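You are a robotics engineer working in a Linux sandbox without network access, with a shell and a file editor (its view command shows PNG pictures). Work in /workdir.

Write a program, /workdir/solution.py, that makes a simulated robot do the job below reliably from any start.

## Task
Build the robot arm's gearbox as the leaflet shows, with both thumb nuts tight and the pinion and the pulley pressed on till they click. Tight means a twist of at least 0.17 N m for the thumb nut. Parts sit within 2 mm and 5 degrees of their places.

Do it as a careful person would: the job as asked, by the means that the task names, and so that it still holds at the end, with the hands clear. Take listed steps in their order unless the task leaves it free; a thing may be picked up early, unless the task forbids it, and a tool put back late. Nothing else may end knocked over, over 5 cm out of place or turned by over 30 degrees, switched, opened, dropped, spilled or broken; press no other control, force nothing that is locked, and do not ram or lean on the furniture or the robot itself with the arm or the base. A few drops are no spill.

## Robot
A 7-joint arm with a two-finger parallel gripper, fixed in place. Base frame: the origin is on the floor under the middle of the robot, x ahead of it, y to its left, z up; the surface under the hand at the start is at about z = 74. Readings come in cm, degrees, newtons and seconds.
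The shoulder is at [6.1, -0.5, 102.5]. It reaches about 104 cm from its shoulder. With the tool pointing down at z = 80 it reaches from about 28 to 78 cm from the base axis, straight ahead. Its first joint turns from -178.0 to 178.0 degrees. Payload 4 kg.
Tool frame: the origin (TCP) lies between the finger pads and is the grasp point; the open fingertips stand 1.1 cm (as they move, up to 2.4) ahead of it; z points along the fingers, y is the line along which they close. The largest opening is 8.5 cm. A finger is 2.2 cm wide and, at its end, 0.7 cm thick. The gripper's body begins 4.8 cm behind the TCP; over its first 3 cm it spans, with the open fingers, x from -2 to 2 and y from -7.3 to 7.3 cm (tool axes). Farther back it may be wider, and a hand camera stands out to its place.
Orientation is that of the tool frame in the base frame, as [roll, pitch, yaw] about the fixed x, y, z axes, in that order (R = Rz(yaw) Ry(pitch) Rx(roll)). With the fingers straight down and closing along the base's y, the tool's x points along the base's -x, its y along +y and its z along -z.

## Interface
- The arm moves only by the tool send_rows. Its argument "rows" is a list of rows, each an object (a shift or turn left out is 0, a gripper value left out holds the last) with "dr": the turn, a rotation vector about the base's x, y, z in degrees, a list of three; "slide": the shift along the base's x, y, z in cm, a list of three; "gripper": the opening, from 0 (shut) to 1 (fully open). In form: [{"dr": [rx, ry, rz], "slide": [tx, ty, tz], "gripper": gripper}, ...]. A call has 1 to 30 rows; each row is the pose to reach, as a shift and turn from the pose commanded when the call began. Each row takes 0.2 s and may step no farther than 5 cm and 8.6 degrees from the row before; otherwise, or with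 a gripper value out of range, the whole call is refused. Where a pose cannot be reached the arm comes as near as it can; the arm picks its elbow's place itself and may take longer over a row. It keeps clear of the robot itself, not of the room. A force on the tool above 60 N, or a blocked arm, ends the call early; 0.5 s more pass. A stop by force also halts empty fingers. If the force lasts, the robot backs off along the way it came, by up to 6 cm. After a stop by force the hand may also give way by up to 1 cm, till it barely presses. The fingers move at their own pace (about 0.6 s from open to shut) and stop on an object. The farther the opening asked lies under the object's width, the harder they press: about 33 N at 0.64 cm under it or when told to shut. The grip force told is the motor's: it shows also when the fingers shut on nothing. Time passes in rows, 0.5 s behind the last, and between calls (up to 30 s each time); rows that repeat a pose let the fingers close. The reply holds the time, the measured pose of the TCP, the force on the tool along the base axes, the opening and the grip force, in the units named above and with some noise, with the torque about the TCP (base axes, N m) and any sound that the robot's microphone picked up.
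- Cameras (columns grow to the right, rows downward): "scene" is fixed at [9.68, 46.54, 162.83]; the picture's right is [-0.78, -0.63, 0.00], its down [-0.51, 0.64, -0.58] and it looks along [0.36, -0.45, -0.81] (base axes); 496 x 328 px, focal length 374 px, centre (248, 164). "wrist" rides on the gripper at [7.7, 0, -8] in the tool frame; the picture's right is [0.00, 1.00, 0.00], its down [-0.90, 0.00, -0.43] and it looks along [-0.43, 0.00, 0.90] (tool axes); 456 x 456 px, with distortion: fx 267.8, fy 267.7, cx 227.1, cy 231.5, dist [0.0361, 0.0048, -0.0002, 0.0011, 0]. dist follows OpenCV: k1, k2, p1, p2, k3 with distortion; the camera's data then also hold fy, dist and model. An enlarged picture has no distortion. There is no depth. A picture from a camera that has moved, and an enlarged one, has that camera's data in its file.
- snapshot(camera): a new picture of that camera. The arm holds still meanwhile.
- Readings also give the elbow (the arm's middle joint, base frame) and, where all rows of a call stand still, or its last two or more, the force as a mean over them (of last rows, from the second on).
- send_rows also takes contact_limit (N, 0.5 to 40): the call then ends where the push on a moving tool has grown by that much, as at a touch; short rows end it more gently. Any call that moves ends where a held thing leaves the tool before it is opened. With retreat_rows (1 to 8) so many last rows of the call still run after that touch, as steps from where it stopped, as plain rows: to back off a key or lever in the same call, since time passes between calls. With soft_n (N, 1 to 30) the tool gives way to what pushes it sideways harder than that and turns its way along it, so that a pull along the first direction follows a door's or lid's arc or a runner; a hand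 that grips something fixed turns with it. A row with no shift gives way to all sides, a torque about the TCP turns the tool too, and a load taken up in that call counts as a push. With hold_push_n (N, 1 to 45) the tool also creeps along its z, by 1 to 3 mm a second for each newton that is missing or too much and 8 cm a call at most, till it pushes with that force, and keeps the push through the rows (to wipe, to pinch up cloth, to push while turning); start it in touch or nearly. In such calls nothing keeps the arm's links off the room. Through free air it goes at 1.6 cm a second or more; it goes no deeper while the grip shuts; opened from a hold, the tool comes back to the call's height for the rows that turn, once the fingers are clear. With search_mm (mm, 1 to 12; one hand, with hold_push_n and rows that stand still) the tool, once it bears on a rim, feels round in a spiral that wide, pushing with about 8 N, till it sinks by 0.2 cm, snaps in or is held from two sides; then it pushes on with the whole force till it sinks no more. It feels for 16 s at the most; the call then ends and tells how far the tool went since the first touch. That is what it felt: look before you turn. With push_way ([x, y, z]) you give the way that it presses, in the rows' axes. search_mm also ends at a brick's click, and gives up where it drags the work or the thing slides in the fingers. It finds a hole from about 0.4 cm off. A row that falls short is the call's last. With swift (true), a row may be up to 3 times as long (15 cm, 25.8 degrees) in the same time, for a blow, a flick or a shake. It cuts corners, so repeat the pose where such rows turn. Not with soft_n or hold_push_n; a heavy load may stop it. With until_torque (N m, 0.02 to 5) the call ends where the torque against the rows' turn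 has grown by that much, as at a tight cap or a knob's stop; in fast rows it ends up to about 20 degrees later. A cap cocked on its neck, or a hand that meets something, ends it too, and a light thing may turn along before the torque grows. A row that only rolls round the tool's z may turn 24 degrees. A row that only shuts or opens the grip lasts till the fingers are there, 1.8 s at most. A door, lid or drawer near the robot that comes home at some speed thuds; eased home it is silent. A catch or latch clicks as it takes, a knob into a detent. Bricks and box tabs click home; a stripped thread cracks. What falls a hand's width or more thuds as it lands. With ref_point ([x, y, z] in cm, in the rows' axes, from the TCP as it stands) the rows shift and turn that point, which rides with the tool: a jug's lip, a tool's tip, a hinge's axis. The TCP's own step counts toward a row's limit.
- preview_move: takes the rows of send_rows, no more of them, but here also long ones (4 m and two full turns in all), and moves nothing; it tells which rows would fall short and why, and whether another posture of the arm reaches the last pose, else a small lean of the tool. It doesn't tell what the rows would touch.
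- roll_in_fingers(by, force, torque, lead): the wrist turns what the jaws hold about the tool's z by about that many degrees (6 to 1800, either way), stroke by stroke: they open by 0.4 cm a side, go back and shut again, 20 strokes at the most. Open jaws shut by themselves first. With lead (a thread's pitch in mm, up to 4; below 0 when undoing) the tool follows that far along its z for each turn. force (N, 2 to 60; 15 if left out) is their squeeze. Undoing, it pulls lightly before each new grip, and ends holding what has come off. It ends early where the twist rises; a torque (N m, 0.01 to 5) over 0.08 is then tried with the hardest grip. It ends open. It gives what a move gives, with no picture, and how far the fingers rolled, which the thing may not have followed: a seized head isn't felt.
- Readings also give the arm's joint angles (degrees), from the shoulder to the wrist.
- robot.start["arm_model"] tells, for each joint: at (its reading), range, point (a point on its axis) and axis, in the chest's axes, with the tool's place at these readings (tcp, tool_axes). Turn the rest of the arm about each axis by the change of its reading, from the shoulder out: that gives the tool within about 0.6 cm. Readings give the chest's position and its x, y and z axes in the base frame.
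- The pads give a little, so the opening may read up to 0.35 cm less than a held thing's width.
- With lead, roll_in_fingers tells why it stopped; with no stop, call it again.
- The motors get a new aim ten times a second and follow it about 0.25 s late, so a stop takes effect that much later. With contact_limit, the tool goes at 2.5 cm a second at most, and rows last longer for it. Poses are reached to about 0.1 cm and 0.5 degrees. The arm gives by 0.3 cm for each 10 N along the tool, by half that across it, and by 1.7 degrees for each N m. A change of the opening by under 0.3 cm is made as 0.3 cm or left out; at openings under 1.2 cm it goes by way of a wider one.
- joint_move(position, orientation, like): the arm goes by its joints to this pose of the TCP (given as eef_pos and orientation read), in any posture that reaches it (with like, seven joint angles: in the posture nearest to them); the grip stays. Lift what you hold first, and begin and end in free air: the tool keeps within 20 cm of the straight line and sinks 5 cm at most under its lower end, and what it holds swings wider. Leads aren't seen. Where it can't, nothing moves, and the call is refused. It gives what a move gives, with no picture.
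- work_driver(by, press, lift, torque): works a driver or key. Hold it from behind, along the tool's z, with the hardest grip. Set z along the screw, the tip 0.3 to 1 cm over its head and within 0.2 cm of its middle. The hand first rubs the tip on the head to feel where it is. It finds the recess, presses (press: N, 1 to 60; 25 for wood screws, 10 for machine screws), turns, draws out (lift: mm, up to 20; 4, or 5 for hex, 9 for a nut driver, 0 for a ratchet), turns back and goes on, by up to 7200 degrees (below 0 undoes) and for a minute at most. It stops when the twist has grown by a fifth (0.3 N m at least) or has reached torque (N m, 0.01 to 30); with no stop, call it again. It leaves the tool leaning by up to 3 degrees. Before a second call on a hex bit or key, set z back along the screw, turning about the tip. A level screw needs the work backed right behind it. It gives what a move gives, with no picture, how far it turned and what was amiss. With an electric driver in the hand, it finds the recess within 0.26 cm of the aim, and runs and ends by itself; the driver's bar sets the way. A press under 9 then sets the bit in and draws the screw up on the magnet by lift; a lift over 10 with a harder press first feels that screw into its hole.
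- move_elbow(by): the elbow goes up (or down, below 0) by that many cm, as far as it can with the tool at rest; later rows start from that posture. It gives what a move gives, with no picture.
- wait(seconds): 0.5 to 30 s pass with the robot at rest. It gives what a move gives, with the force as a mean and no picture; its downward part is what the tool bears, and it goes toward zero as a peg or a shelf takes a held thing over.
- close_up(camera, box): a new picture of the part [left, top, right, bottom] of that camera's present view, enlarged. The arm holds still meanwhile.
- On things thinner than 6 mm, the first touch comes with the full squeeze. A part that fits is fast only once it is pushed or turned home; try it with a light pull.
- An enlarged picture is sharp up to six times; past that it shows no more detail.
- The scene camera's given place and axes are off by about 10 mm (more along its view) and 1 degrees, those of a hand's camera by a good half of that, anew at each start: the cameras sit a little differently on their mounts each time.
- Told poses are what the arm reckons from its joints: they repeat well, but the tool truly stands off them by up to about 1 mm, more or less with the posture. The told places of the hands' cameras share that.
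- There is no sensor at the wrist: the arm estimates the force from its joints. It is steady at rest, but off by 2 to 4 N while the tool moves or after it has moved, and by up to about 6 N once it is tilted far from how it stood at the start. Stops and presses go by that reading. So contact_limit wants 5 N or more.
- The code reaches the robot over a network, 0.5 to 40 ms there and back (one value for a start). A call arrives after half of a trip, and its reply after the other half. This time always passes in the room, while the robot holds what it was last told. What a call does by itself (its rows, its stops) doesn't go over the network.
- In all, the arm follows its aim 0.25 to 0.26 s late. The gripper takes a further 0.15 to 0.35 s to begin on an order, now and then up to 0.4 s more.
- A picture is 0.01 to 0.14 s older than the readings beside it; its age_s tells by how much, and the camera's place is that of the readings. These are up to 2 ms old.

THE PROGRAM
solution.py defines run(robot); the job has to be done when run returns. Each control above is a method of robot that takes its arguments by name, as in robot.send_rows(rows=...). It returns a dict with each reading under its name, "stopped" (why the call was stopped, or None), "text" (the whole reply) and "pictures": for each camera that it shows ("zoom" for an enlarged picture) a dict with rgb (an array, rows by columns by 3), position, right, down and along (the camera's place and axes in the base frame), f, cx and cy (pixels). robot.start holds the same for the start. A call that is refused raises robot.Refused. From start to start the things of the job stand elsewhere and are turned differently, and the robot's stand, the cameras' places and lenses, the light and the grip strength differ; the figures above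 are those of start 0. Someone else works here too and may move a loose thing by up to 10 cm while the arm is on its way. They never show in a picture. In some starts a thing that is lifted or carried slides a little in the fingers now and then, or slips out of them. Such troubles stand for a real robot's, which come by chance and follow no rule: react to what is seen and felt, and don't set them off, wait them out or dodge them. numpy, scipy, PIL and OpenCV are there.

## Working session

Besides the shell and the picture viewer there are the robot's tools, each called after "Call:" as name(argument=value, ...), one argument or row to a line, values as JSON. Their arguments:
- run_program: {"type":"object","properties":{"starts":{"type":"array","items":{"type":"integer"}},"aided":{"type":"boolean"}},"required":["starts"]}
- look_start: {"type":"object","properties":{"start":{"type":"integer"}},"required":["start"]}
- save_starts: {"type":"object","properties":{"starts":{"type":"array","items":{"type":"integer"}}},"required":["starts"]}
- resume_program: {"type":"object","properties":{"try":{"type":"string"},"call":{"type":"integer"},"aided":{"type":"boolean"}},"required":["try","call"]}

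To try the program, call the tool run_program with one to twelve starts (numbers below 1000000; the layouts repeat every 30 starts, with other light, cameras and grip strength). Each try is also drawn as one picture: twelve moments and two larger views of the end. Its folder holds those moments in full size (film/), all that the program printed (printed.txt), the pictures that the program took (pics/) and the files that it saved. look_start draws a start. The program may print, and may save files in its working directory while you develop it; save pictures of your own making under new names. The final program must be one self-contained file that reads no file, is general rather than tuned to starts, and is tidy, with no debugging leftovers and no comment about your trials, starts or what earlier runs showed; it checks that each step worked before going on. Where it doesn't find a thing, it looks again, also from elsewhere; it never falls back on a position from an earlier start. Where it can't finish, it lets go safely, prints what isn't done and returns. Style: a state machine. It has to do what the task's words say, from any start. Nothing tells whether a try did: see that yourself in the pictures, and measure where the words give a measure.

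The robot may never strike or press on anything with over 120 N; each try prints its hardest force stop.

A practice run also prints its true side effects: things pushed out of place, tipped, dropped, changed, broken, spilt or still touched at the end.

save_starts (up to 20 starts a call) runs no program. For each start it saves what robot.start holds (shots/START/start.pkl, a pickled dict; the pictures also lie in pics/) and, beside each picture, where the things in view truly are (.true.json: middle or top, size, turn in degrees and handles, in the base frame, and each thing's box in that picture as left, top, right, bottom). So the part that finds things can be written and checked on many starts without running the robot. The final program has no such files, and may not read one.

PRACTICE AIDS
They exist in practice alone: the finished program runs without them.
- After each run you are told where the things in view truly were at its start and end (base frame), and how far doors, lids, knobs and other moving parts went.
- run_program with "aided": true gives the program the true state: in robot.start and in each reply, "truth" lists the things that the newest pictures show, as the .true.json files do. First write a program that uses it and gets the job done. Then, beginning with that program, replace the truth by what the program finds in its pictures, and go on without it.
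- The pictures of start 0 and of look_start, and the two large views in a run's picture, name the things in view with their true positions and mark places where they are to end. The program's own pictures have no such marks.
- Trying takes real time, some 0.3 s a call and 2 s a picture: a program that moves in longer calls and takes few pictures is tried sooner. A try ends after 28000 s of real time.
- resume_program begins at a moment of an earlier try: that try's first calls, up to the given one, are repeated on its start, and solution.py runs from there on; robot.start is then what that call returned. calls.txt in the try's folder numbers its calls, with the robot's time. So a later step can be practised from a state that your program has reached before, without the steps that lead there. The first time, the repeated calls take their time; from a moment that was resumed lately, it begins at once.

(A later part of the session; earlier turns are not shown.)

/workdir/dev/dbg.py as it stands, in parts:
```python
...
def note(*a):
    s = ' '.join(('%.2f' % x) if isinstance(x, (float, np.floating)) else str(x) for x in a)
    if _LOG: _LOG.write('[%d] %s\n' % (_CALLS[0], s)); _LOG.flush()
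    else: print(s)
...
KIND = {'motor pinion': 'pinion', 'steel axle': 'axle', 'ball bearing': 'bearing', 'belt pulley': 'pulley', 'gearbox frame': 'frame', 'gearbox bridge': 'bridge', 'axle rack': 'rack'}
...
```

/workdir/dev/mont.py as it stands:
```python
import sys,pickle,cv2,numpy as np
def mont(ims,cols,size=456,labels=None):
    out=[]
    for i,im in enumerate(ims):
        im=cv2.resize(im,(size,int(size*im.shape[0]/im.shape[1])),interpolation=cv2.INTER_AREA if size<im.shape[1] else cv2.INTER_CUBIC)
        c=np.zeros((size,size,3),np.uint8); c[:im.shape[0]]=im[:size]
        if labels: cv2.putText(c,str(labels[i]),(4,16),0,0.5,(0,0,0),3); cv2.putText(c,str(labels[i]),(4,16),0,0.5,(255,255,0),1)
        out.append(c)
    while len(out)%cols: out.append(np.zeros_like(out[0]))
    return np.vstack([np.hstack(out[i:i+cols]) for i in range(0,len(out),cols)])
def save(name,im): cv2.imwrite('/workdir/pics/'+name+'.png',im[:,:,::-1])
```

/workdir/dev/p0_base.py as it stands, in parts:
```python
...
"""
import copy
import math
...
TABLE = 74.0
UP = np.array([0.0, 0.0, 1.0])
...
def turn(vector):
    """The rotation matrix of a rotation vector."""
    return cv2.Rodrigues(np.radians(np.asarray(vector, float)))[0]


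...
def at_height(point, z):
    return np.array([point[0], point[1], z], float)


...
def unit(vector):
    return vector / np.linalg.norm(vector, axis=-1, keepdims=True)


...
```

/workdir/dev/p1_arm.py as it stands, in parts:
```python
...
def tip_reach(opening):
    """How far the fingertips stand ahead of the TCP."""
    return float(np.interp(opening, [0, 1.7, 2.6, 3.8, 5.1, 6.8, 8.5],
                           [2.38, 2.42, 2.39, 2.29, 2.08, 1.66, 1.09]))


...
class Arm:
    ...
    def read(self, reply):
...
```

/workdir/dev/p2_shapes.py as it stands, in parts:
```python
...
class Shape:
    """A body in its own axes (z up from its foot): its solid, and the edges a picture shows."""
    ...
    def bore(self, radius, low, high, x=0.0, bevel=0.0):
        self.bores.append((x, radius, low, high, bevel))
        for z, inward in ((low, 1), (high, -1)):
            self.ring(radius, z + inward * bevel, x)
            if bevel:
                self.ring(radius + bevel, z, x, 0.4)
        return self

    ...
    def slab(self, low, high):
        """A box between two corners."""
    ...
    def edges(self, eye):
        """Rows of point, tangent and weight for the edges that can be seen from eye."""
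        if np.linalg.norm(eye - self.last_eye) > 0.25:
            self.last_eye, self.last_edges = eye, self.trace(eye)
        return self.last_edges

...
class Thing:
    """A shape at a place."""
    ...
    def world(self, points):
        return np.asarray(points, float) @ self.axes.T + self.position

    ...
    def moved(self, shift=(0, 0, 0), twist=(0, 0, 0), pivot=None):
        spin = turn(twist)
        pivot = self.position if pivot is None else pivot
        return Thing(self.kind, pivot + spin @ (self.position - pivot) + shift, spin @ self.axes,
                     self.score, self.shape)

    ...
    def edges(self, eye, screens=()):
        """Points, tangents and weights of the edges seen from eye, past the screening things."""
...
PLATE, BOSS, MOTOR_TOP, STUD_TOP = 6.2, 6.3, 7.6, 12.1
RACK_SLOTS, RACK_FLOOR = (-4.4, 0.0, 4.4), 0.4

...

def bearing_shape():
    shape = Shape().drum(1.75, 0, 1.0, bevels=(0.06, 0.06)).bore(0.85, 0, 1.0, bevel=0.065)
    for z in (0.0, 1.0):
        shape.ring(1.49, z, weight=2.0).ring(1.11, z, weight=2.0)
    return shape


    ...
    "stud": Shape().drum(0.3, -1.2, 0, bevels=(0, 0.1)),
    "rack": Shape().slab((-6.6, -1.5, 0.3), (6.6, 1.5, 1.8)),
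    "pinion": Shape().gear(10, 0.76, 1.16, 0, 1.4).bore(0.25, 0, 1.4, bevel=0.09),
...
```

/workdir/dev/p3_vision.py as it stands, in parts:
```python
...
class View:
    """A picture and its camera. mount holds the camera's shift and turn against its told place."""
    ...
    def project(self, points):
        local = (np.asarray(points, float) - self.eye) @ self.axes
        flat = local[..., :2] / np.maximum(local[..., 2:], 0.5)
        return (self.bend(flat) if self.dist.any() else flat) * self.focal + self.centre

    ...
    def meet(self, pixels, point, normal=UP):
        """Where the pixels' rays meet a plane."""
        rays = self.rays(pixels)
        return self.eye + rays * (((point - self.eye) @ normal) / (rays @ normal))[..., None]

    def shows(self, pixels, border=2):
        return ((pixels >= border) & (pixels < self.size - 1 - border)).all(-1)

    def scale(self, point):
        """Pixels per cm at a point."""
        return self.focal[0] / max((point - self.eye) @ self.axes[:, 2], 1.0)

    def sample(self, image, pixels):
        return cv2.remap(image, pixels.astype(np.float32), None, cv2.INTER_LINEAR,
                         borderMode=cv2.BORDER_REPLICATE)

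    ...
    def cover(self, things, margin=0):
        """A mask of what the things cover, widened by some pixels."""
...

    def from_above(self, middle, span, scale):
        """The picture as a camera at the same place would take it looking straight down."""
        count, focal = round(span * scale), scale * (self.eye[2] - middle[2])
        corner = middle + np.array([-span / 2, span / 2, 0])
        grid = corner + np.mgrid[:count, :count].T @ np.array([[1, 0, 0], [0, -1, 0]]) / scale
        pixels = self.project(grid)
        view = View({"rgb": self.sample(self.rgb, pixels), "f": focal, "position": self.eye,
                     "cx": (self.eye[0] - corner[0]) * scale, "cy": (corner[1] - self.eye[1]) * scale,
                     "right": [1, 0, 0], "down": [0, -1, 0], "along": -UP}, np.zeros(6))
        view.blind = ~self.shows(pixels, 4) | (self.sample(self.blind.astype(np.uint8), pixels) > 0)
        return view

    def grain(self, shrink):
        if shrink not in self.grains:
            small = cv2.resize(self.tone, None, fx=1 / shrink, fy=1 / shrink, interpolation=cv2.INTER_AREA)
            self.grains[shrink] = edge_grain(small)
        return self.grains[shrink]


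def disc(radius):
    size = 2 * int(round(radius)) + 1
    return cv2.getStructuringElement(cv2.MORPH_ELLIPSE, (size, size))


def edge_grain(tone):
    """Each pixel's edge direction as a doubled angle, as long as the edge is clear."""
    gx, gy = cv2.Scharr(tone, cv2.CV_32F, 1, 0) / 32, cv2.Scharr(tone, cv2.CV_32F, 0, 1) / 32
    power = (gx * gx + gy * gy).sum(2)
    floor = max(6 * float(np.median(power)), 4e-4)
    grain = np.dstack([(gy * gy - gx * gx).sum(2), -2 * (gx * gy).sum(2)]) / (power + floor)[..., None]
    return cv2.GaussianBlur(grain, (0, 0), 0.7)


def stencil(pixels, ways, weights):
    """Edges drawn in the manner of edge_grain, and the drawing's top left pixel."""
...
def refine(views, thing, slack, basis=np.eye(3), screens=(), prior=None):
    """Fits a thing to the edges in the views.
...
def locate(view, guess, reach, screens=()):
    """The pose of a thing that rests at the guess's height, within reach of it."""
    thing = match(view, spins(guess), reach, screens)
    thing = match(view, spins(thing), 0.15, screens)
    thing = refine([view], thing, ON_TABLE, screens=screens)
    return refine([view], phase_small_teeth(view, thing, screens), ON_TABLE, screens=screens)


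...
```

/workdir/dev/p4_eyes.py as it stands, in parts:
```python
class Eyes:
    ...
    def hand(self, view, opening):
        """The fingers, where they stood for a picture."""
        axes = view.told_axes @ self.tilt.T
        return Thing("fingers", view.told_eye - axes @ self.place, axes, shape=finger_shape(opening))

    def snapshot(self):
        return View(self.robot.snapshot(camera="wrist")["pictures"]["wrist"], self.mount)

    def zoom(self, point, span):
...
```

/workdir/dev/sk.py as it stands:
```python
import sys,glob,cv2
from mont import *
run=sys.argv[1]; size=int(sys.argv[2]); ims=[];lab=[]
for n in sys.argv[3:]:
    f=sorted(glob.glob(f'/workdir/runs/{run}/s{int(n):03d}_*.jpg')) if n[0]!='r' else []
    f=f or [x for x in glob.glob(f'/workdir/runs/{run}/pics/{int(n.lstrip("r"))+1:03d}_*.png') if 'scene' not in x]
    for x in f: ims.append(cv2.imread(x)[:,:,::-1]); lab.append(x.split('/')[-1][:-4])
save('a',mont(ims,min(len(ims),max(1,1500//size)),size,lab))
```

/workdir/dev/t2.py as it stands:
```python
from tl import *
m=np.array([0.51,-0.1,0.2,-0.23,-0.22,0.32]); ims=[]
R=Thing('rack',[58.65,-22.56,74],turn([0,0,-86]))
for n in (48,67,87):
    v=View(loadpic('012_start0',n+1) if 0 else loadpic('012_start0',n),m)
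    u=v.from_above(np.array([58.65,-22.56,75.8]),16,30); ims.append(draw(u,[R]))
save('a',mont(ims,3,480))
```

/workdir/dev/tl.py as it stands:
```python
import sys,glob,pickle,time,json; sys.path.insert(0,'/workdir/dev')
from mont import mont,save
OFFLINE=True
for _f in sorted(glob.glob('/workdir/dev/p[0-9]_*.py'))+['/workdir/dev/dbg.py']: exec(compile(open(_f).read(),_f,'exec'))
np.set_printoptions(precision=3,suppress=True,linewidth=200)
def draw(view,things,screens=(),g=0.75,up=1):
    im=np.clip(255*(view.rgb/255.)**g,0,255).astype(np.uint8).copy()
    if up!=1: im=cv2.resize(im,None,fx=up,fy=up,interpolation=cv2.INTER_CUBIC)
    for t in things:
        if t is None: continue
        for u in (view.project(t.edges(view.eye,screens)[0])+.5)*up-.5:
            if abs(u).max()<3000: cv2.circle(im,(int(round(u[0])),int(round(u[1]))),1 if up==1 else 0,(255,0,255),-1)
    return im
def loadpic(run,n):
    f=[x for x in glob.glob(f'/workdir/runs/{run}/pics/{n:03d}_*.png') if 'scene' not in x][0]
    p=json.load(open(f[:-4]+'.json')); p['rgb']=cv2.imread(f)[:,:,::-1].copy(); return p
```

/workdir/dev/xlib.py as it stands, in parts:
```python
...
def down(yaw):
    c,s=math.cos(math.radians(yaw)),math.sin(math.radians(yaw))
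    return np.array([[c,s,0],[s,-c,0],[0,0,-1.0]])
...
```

```bash
cd /workdir/dev; cat >> mont.py <<'EOF'
import glob
def picfile(run,n):
    d=f'/workdir/runs/{run}/'
    calls=[int(l[1:l.index(']')]) for l in open(d+'replies.txt') if l[0]=='[' and l.split()[1] in('snapshot','close_up')]
    files=sorted((f for f in glob.glob(d+'pics/*.png') if not f.split('/')[-1].startswith('000_')),key=lambda f:int(f.split('/')[-1].split('_')[0]))
    assert len(files)==len(calls),(len(files),len(calls))
    return files[calls.index(n)]
EOF
python - <<'EOF'
s=open('tl.py').read()
s=s.replace("from mont import mont,save","from mont import mont,save,picfile").replace("f=[x for x in glob.glob(f'/workdir/runs/{run}/pics/{n:03d}_*.png') if 'scene' not in x][0]","f=picfile(run,n)")
open('tl.py','w').write(s)
s=open('sk.py').read()
s=s.replace('''[x for x in glob.glob(f'/workdir/runs/{run}/pics/{int(n.lstrip("r"))+1:03d}_*.png') if 'scene' not in x]''','''[picfile(run,int(n.lstrip('r')))]''').replace("lab.append(x.split('/')[-1][:-4])","lab.append(x.split('/')[-1][:-4] if x[-3:]=='jpg' else n)")
open('sk.py','w').write(s)
EOF
python t2.py && echo ok
```

```text
ok
```

View /workdir/pics/a.png

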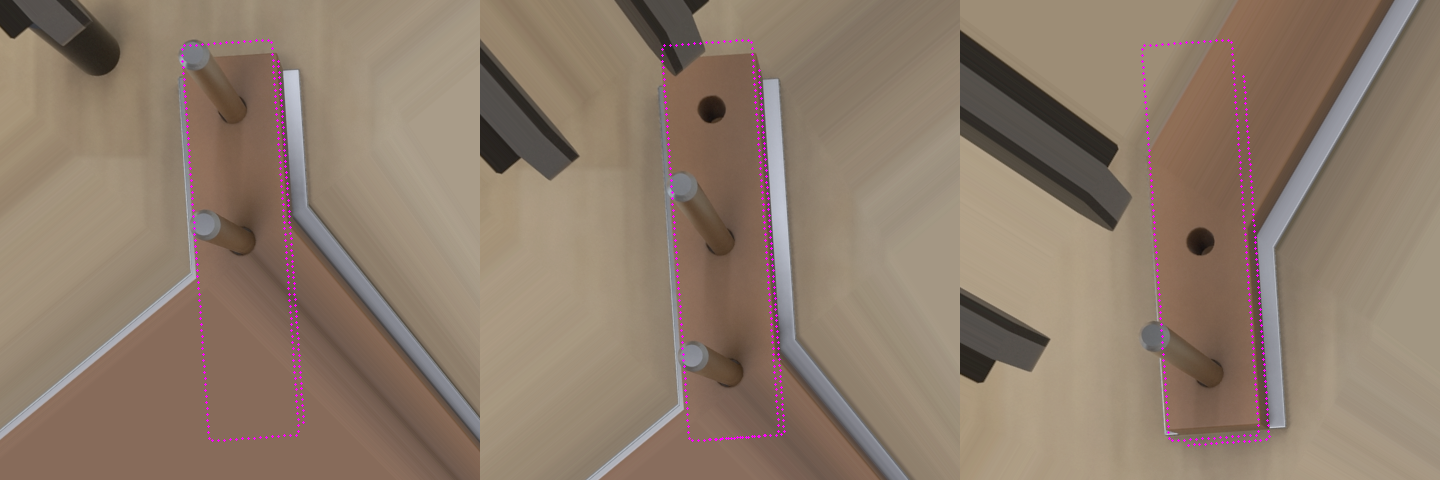

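```bash
cd /workdir/dev; ls
```

```text
V0.pkl
build.sh
c1.py
c2.py
cal.pkl
dbg.py
e1.py
e2.py
e3.py
g1.py
g2.py
m1.py
mont.py
p0_base.py
p1_arm.py
p2_shapes.py
p3_vision.py
p4_eyes.py
p5_room.py
sk.py
t1.py
t2.py
tl.py
x1.py
x2.py
xlib.py
```

```bash
cd /workdir/dev; python - <<'EOF'
s=open('p3_vision.py').read()
old=s[s.index('    def from_above('):s.index('    def grain(self')]
s=s.replace(old,'')
open('p3_vision.py','w').write(s)
s=open('p2_shapes.py').read()
s=s.replace('''    "rack": Shape().slab((-6.6, -1.5, 0.3), (6.6, 1.5, 1.8)),''','''    "rack": rack_shape(),''')
s=s.replace('''def bearing_shape():''','''def rack_shape():
    shape = Shape().slab((-6.2, -1.5, 0.3), (6.2, 1.5, 1.8)).slab((-6.2, -2.1, 0), (6.2, 2.1, 0.3))
    for x in RACK_SLOTS:
        shape.bore(0.44, RACK_FLOOR, 1.8, x)
    return shape


def bearing_shape():''')
open('p2_shapes.py','w').write(s)
s=open('p4_eyes.py').read()
s=s.replace('''        return View(self.robot.snapshot(camera="wrist")["pictures"]["wrist"], self.mount)
''','''        """A whole picture, blind from the fingertips down."""
        view = View(self.robot.snapshot(camera="wrist")["pictures"]["wrist"], self.mount)
        tips = self.hand(view, self.arm.width).world([1.5, 0, tip_reach(self.arm.width)])
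        view.blind[round(view.project(tips)[1]):] = True
        return view
''')
open('p4_eyes.py','w').write(s)
EOF
cat > p6_survey.py <<'EOF'

# ---------------------------------------------------------------- finding things

def find_leaflets(views):
    """The leaning sheets, from print that two views share."""
    sift, marks, points = cv2.SIFT_create(contrastThreshold=0.03), [], [np.zeros((0, 3))]
    for view in views:
        keys, codes = sift.detectAndCompute(cv2.cvtColor(view.rgb, cv2.COLOR_RGB2GRAY), np.uint8(~view.blind))
        if len(keys) > 2:
            marks.append((view.eye, view.rays([key.pt for key in keys]), codes))
    for (eye, rays, codes), (other_eye, other_rays, other_codes) in itertools.combinations(marks, 2):
        pairs = np.array([(a.queryIdx, a.trainIdx) for a, b in cv2.BFMatcher().knnMatch(codes, other_codes, k=2)
                          if a.distance < 0.85 * b.distance], int).reshape(-1, 2)
        first, second = rays[pairs[:, 0]], other_rays[pairs[:, 1]]
        normals = np.cross(first, second)
        sines = np.linalg.norm(normals, axis=1) + 1e-9
        depths = (np.cross(other_eye - eye, second) * normals).sum(1) / sines ** 2
        good = (np.abs(normals @ (other_eye - eye)) < 0.3 * sines) & (sines > 0.15) & (depths > 10) & (depths < 90)
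        points.append(eye + first[good] * depths[good, None])
    points = np.vstack(points)
    points, sheets = points[(points[:, 2] > TABLE + 1.5) & (points[:, 2] < TABLE + 32)], []
    dice = np.random.default_rng(0)
    while len(points) >= 20:
        trios = points[dice.integers(len(points), size=(1500, 3))]
        normals = unit(np.cross(trios[:, 1] - trios[:, 0], trios[:, 2] - trios[:, 0]) + 1e-9)
        members = np.abs(normals @ points.T - (normals * trios[:, 0]).sum(1)[:, None]) < 0.4
        members &= np.linalg.norm(points - trios[:, :1], axis=2) < 40
        members = members[(members.sum(1) * (np.abs(np.abs(normals[:, 2]) - 0.35) < 0.25)).argmax()]
        if members.sum() < 20:
            break
        middle = points[members].mean(0)
        normal = np.linalg.svd(points[members] - middle, full_matrices=False)[2][2]
        normal *= np.sign(normal[2])
        across = unit(np.cross(UP, normal))
        slope = np.cross(normal, across)
        left, right = np.sort((points[members] - middle) @ across)[[1, -2]]
        sheets.append(Thing("leaflet", middle + slope * (TABLE - middle[2]) / slope[2],
                            np.column_stack([across, -normal, slope]),
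                            shape=Shape().slab((left - 2.5, -0.4, 0), (right + 2.5, 0.4, 30))))
        note("leaflet", members.sum(), sheets[-1].position, sheets[-1].yaw, sheets[-1].tilt, left, right)  # DBG
        points = points[np.abs((points - middle) @ normal) > 2]
    return sheets


def find_flat(views, thing, top, others=()):
    """Finds a large thing anywhere on the table by the edges of its face at the height top."""
    scale, corner = 5.0, np.array([15.0, -65.0, TABLE + top])
    grid = corner + np.mgrid[:450, :750].T @ np.eye(3)[:2] / scale
    total, count = np.zeros((*grid.shape[:2], 2), np.float32), np.zeros(grid.shape[:2], np.float32)
    for view in views:
        pixels = view.project(grid)
        blind = np.uint8(view.blind | view.cover(others, 2))
        clear = view.shows(pixels, 4) & (view.sample(blind, pixels) == 0)
        total += edge_grain(view.sample(view.tone, pixels), clear) * clear[..., None]
        count += clear
    grain = total / np.maximum(count, 1)[..., None]
    lines = thing.shape.edges(np.array([0, 0, 200.0]))
    lines, found = lines[np.abs(lines[:, 2] - top) < 0.55], []
    for yaw in range(0, 360, 3):
        spin = turn(UP * yaw)
        drawing, origin = stencil((lines[:, :3] @ spin.T)[:, :2] * scale, (lines[:, 3:6] @ spin.T)[:, :2], lines[:, 6])
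        _, score, _, spot = cv2.minMaxLoc(cv2.matchTemplate(grain, drawing, cv2.TM_CCORR))
        found.append(Thing(thing.kind, at_height(corner[:2] + (spot - origin) / scale, TABLE), spin, score, thing.shape))
    best = max(found, key=lambda guess: guess.score)
    note(thing.kind, "template", best.score, np.median([f.score for f in found]))  # DBG
    return refine([view for view in views if view.shows(view.project(best.middle))], best, (1, 1, 0, 0, 0, 3))


def find_spots(view, known):
    """Places on the table where something stands out from the wood, and how wide it is."""
    ground = np.log(cv2.medianBlur(view.rgb, 61).astype(np.float32) + 20)
    change = view.tone - ground
    shade = change.mean(2)
    strength = np.hypot(np.linalg.norm(change - shade[..., None], axis=2) / 0.11, shade / 0.42)
    odd = (strength > 1) & ~view.blind & ~view.cover(known, 3)
    odd = cv2.morphologyEx(np.uint8(odd), cv2.MORPH_CLOSE, disc(1))
    count, labels, stats, _ = cv2.connectedComponentsWithStats(odd)
    spots = []
    for k in range(1, count):
        pixels = np.argwhere(labels == k)[:, ::-1]
        weights = strength[pixels[:, 1], pixels[:, 0]] ** 3
        pixel = weights @ pixels / weights.sum()
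        if stats[k, 4] >= 10 and view.rays(pixel)[2] < -0.55:
            point = view.meet(pixel, (TABLE + 1) * UP)
            spots.append((point, math.sqrt(stats[k, 4]) / view.scale(point), np.cbrt(weights.max()), pixel))
    return spots

EOF
sed -i 's/^import copy$/import copy\nimport itertools/' p0_base.py
python - <<'EOF'
s=open('/workdir/dev/p3_vision.py').read()
s=s.replace("def edge_grain(tone):","def edge_grain(tone, clear=...):").replace("floor = max(6 * float(np.median(power)), 4e-4)","floor = max(6 * float(np.median(np.append(power[clear], 0))), 4e-4)")
open('/workdir/dev/p3_vision.py','w').write(s)
EOF
cat > t3.py <<'EOF'
from tl import *
C=pickle.load(open('cal.pkl','rb')); ims=[]
for s in (4,8,9,10,15,17):
    L,T,S=pickle.load(open(f'/workdir/runs/008_start{s}/log.pkl','rb')); t0=time.time()
    V=[View(p,C[s][0]) for t,p,r in L if t=='survey']
    for v in V: v.blind[290:]=True
    print('---',s)
    W=find_leaflets(V); t1=time.time()
    F=Thing('frame',C[s][1],turn(UP*C[s][2]))
    B=find_flat(V,Thing('bridge',np.zeros(3)),1.0,W+[F]); R=find_flat(V,Thing('rack',np.zeros(3)),1.8,W+[F,B])
    print(B.position,round(B.yaw,1),round(B.score,2),[(t['centre'],t['yaw']) for t in T if 'bridge' in t['name']],R.position,round(R.yaw,1),round(R.score,2),[t['centre'] for t in T if 'axle' in t['name']][1],round(t1-t0,1),round(time.time()-t1,1))
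    A=[Thing('axle',R.world([x,0,.4])) for x in RACK_SLOTS]; n=0
    for i,v in enumerate(V):
        sp=find_spots(v,W+[F,B,R]+A); im=draw(v,W+[F,B,R],g=1)
        for p,w,st,px in sp:
            if 26<p[0]<100 and abs(p[1]-12)<65: n+=1; cv2.circle(im,tuple(int(x) for x in px),9,(0,255,255) if st>2 else (255,0,0),1)
        if i in (1,3,5) and s in(4,9,10,15): ims.append(im[:300])
    print(n)
save('a',np.vstack([np.hstack(ims[i:i+3]) for i in range(0,len(ims),3)]))
EOF
python t3.py
```

```text
--- 4
leaflet 53 [85.374 -6.409 74.   ] -84.66 30.16 -17.94 14.83
bridge template 0.56 0.30
rack template 0.58 0.20
[72.764  6.431 74.   ] -92.1 0.46 [([72.6, 6.6, 74.5], -91.0)] [61.905 -8.619 74.   ] 89.8 0.44 [61.8, -8.5, 77.3] 0.3 5.5
85
--- 8
leaflet 63 [76.942 -4.161 74.   ] -91.69 29.68 -20.93 16.44
bridge template 0.76 0.33
rack template 0.60 0.22
[62.5   13.601 74.   ] -95.0 0.74 [([62.3, 13.5, 74.5], -95.0)] [ 55.821 -14.896  74.   ] 101.8 0.54 [55.6, -14.9, 77.3] 0.2 5.6
79
--- 9
leaflet 78 [77.55   8.784 74.   ] -91.65 30.30 -25.17 14.53
bridge template 0.72 0.32
rack template 0.64 0.22
[64.358 14.582 74.   ] -91.9 0.75 [([64.2, 14.5, 74.5], -92.0)] [ 49.03  -10.481  74.   ] 86.2 0.55 [48.9, -10.6, 77.3] 0.3 5.5
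66
--- 10
leaflet 59 [76.023  0.586 74.   ] -91.38 30.36 -27.43 11.64
bridge template 0.62 0.31
rack template 0.60 0.25
[71.05   8.114 74.   ] -90.1 0.44 [([71.0, 8.0, 74.5], -90.0)] [ 53.274 -14.15   74.   ] 75.6 0.43 [53.3, -14.4, 77.3] 0.2 5.1
84
--- 15
leaflet 92 [76.197  3.069 74.   ] -88.26 30.41 -21.81 17.20
bridge template 0.70 0.33
rack template 0.52 0.23
[69.734 14.737 74.   ] -93.8 0.56 [([69.8, 14.7, 74.5], -94.0)] [63.104 -7.76  74.   ] 79.3 0.47 [63.1, -7.8, 77.3] 0.2 5.6
74
--- 17
leaflet 77 [76.787  8.079 74.   ] -90.04 30.45 -22.40 15.02
bridge template 0.78 0.33
rack template 0.64 0.24
[ 54.    -20.978  74.   ] 105.6 0.69 [([53.9, -21.0, 74.5], 106.0)] [38.984 -6.095 74.   ] 111.7 0.63 [38.9, -6.1, 77.3] 0.2 5.7
90
```

View /workdir/pics/a.png

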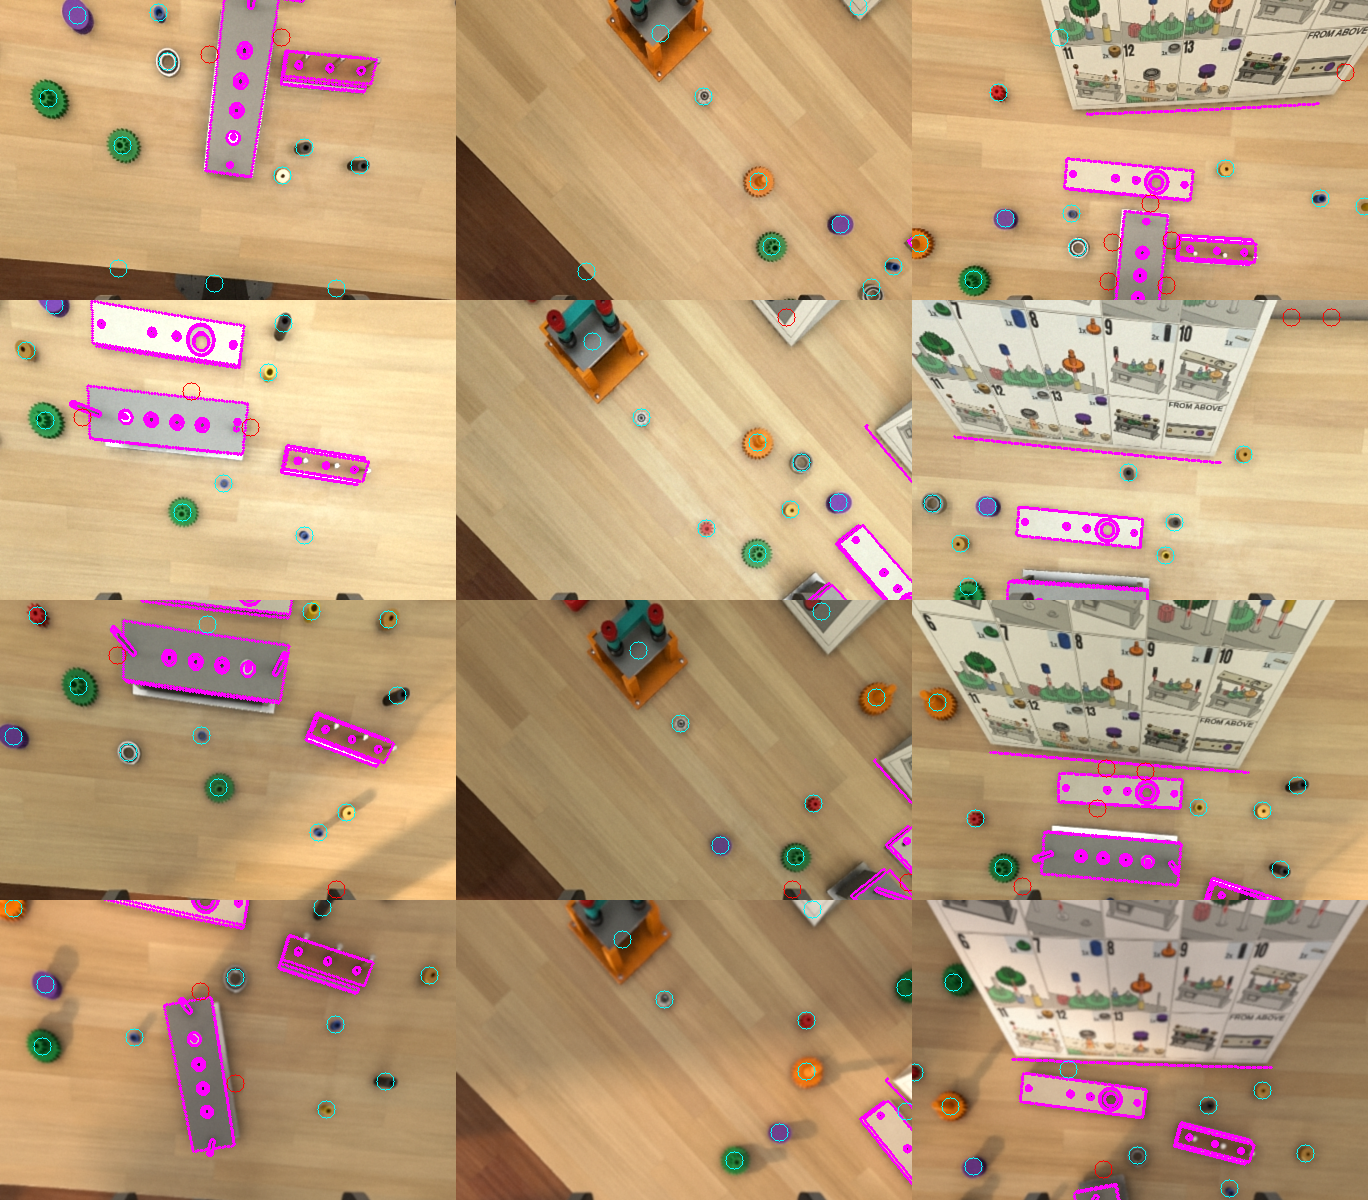

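```bash
cd /workdir/dev; python - <<'EOF'
s=open('p6_survey.py').read()
old=s[s.index("        left, right = np.sort("):s.index("        points = points[np.abs((points - middle) @ normal) > 2]")]
new='''        sheet = Thing("leaflet", middle + slope * (TABLE - middle[2]) / slope[2],
                      np.column_stack([across, -normal, slope]))
        sheets.append(max((sheet.moved(across * shift) for shift in np.arange(-18, 18, 0.5)),
                          key=lambda guess: paleness(views, guess)))
        note("leaflet", members.sum(), sheets[-1].position, sheets[-1].yaw, sheets[-1].tilt)  # DBG
'''
s=s.replace(old,new)
s=s.replace('''def find_leaflets(views):''','''def paleness(views, sheet):
    """How much of the sheet's lower part is seen to be paler than wood, less how much is not."""
    points, votes = sheet.shape.cloud, 0.0
    points = sheet.world(points[(points[:, 1] < 0) & (points[:, 2] < 12)])
    for view in views:
        pixels = view.project(points)
        tones = view.sample(view.tone, pixels[None])[0]
        votes += (np.clip(0.3 - tones[:, 0] + tones[:, 2], -0.1, 0.1) * view.clear(pixels)).sum()
    return votes


def find_leaflets(views):''')
s=s.replace('''        blind = np.uint8(view.blind | view.cover(others, 2))
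        clear = view.shows(pixels, 4) & (view.sample(blind, pixels) == 0)
''','''        clear = view.clear(pixels, others)
''')
s=s.replace('''            spots.append((point, math.sqrt(stats[k, 4]) / view.scale(point), np.cbrt(weights.max()), pixel))
    return spots
''','''            if 24 < point[0] < 102 and -60 < point[1] < 85:
                spots.append((point, math.sqrt(stats[k, 4]) / view.scale(point), np.cbrt(weights.max())))
    return spots


# Each part's colour (log red over green, log blue over green), and how well its edges fit at best.
LOOKS = {
    "pinion": (1.05, 0.0, 0.45), "double gear": (-0.8, -0.55, 0.4), "output gear": (0.5, -0.95, 0.4),
    "short spacer": (-0.26, 0.34, 0.78), "long spacer": (0.22, -1.1, 0.73), "pillar": (0.06, -0.12, 0.8),
    "thumb nut": (0.21, -0.6, 0.6), "bearing": (0.12, -0.22, 0.8), "pulley": (0.4, 0.7, 0.7),
    "axle": (0.2, -0.25, 0.62),
}


def likeness(view, thing):
    """About 1 where the picture shows the thing's edges and colour, 0 or less where it does not."""
    inside = cv2.erode(np.uint8(view.cover([thing])), disc(0.06 * view.scale(thing.middle))) > 0
    if not inside.any():
        return 0.0
    red, green, blue = np.median(view.tone[inside], 0)
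    *colour, best = LOOKS[thing.kind]
    off = math.hypot(red - green - colour[0], blue - green - colour[1])
    return min(thing.score / best, 1.15) - max(off - 0.15 - 0.2 * math.hypot(*colour), 0) * 2


def identify(view, point):
    """The part that stands near a point of the table, or None."""
    fits = [locate(view, Thing(kind, at_height(point, TABLE)), 1.8) for kind in LOOKS if kind != "axle"]
    merits = [likeness(view, thing) for thing in fits]
    note("identify", point, [(fits[k].kind, round(float(merits[k]), 2)) for k in np.argsort(merits)[:-3:-1]])  # DBG
    return fits[np.argmax(merits)] if max(merits) > 0.62 else None
''')
open('p6_survey.py','w').write(s)
s=open('p3_vision.py').read()
s=s.replace('''    def scale(self, point):''','''    def clear(self, pixels, things=()):
        """Which pixels show the table's surroundings, and none of the things."""
        blind = self.blind | self.cover(things, 2) if things else self.blind
        column, row = np.moveaxis(np.clip(pixels, 0, self.size - 1).astype(int), -1, 0)
        return self.shows(pixels, 4) & ~blind[row, column]

    def scale(self, point):''')
open('p3_vision.py','w').write(s)
s=open('p2_shapes.py').read()
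s=s.replace('''    "rack": rack_shape(),''','''    "rack": rack_shape(),
    "leaflet": Shape().slab((-22, -0.4, 0), (22, 0.4, 31)),''')
s=s.replace('''RACK_SLOTS, RACK_FLOOR''','''AXLE_FOOT, AXLE_TOP = 5.0, 10.8
RACK_SLOTS, RACK_FLOOR''')
open('p2_shapes.py','w').write(s)
EOF
cat > t3.py <<'EOF'
from tl import *
C=pickle.load(open('cal.pkl','rb')); ims=[]
for s in (4,8,9,10,15,17):
    L,T,S=pickle.load(open(f'/workdir/runs/008_start{s}/log.pkl','rb')); t0=time.time()
    V=[View(p,C[s][0]) for t,p,r in L if t=='survey']
    for v in V: v.blind[290:]=True
    W=find_leaflets(V); t1=time.time(); ims.append(draw(V[5],W,g=1)[:200])
    note_=note; out=[]
    note=lambda *a: out.append(a[2])
    for t,p,r in L:
        if isinstance(t,tuple) and 'axle' not in t[0]:
            th=identify(View(p,C[s][0]),np.array(t[1])+[.5,-.5,0])
            if th is None or th.kind!=KIND.get(t[0],t[0]): print('WRONG',t,out[-1])
    note=note_; print(round(t1-t0,1),round(time.time()-t1,1),' '.join(f'{o[0][1]}/{o[1][1]}' for o in out))
save('a',np.vstack([np.hstack(ims[i:i+3]) for i in range(0,len(ims),3)]))
EOF
python t3.py
```

```text
leaflet 53 [85.188 -4.417 74.   ] -84.66 30.16
identify [ 49.9 -16.   75.8] [('pillar', 1.09), ('bearing', 0.18)]
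identify [51.6 -7.2 75.8] [('pillar', 1.12), ('bearing', 0.17)]
identify [47.3 -4.9 74.7] [('thumb nut', 1.07), ('bearing', 0.23)]
identify [49.2 20.2 75.1] [('double gear', 1.08), ('output gear', -1.11)]
identify [61.2 13.8 74.5] [('bearing', 1.11), ('pillar', 0.57)]
identify [54.4 30.8 75.1] [('double gear', 1.06), ('pillar', -1.06)]
identify [66.8 15.2 74.6] [('short spacer', 1.02), ('bearing', 0.16)]
identify [60.  40.3 76. ] [('output gear', 1.11), ('long spacer', 0.43)]
identify [85.4 28.1 74.7] [('pinion', 1.02), ('bearing', -0.05)]
identify [ 72.2 -25.2  74.6] [('short spacer', 1.04), ('pillar', 0.17)]
identify [ 71.4 -32.9  75.2] [('long spacer', 1.08), ('thumb nut', 0.37)]
0.4 3.7 
leaflet 63 [77.001 -2.162 74.   ] -91.69 29.68
identify [51.6  2.9 76. ] [('output gear', 0.97), ('long spacer', 0.38)]
identify [46.6 -8.3 74.6] [('short spacer', 1.06), ('pillar', 0.28)]
identify [ 50.  -26.2  75.8] [('pillar', 1.03), ('bearing', 0.19)]
identify [36.3  5.2 74.5] [('bearing', 1.01), ('thumb nut', 0.48)]
identify [66.9 -8.4 74.7] [('thumb nut', 0.94), ('bearing', 0.2)]
identify [52.2 12.7 75.1] [('double gear', 1.06), ('long spacer', -0.85)]
identify [35.  19.8 75.1] [('double gear', 1.06), ('thumb nut', -0.41)]
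identify [72.1 20.5 74.7] [('pinion', 0.93), ('bearing', 0.1)]
identify [ 71.  -13.2  74.6] [('short spacer', 1.02), ('pillar', 0.25)]
identify [ 65.9 -19.8  75.2] [('long spacer', 0.96), ('bearing', 0.17)]
identify [73.2  0.9 75.8] [('pillar', 1.0), ('bearing', 0.22)]
0.3 3.6 
leaflet 78 [77.665 12.782 74.   ] -91.65 30.30
identify [39.8 10.7 75.1] [('double gear', 1.08), ('long spacer', -1.5)]
identify [ 37.8 -10.   74.6] [('short spacer', 1.06), ('bearing', 0.16)]
identify [45.2  4.3 74.6] [('short spacer', 1.08), ('pillar', 0.22)]
identify [61.1 -0.7 75.2] [('long spacer', 1.08), ('thumb nut', 0.22)]
identify [66.6 -1.6 75.8] [('pillar', 0.99), ('bearing', 0.14)]
identify [51.8 32.  75.1] [('double gear', 1.09), ('bearing', -1.12)]
identify [48.3 40.8 74.7] [('pinion', 1.0), ('bearing', 0.14)]
identify [63.9 45.7 76. ] [('output gear', 1.05), ('long spacer', 0.35)]
identify [67.  38.5 74.5] [('bearing', 1.07), ('pillar', 0.48)]
identify [73.9  6.3 75.8] [('pillar', 1.02), ('bearing', 0.18)]
identify [ 78.4 -12.3  74.7] [('thumb nut', 1.11), ('bearing', 0.26)]
0.3 3.9 
leaflet 59 [76.215  8.584 74.   ] -91.38 30.36
identify [44.3  4.5 75.1] [('double gear', 1.02), ('pillar', -1.14)]
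identify [ 38.4 -13.1  74.6] [('short spacer', 0.89), ('pillar', 0.25)]
identify [52.2  8.1 74.6] [('short spacer', 1.0), ('pillar', 0.22)]
identify [ 60.  -19.9  75.8] [('pillar', 1.05), ('bearing', 0.18)]
identify [57.  26.6 75.1] [('double gear', 1.0), ('pillar', -1.29)]
identify [48.4 19.4 74.5] [('bearing', 0.94), ('pillar', 0.53)]
identify [65.1 31.5 74.7] [('pinion', 1.04), ('bearing', -0.05)]
identify [83.7 37.9 76. ] [('output gear', 0.92), ('long spacer', -0.06)]
identify [69.4 -5.9 75.2] [('long spacer', 1.02), ('thumb nut', 0.34)]
identify [ 73.9 -21.4  75.8] [('pillar', 0.91), ('thumb nut', 0.18)]
identify [ 69.6 -16.8  74.7] [('thumb nut', 1.05), ('bearing', 0.21)]
0.3 3.7 
leaflet 92 [76.151  4.568 74.   ] -88.26 30.41
identify [ 55.4 -11.6  74.6] [('short spacer', 0.92), ('pillar', 0.32)]
identify [ 42.4 -12.4  75.2] [('long spacer', 0.92), ('thumb nut', 0.29)]
identify [ 47.7 -20.4  75.8] [('pillar', 0.86), ('bearing', 0.19)]
identify [50.9 19.4 74.6] [('short spacer', 0.81), ('pillar', 0.17)]
identify [60.5  4.5 74.5] [('bearing', 0.76), ('pillar', 0.55)]
identify [48.2 33.5 75.1] [('double gear', 0.83), ('pillar', -1.16)]
identify [67.  36.6 76. ] [('output gear', 0.78), ('long spacer', 0.44)]
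identify [72.2 43.  74.7] [('pinion', 0.91), ('bearing', -0.09)]
identify [87.7 35.8 75.1] [('double gear', 0.82), ('pillar', -1.54)]
identify [69.7 -6.4 75.8] [('pillar', 0.84), ('bearing', 0.17)]
identify [ 72.8 -15.5  74.7] [('thumb nut', 1.01), ('long spacer', 0.14)]
0.3 3.8 
leaflet 77 [76.789 12.079 74.   ] -90.04 30.45
identify [69.1 -2.  75.2] [('long spacer', 0.99), ('bearing', 0.16)]
identify [65.  -6.3 74.7] [('thumb nut', 0.96), ('bearing', 0.23)]
identify [53.9 24.4 75.1] [('double gear', 0.76), ('bearing', -1.38)]
identify [57.7  8.2 74.6] [('short spacer', 1.03), ('bearing', 0.14)]
identify [51.3 18.5 74.6] [('short spacer', 1.1), ('pillar', 0.19)]
identify [60.9 22.9 75.8] [('pillar', 1.04), ('bearing', 0.17)]
identify [34.9 21.7 74.7] [('pinion', 1.06), ('pillar', 0.13)]
identify [44.5 40.5 75.1] [('double gear', 1.03), ('pillar', -1.3)]
identify [65.2 13.9 74.5] [('bearing', 1.06), ('thumb nut', 0.29)]
identify [59.7 52.4 76. ] [('output gear', 1.08), ('long spacer', 0.41)]
identify [ 68.8 -13.4  75.8] [('pillar', 1.07), ('bearing', 0.2)]
0.3 4.0 
```

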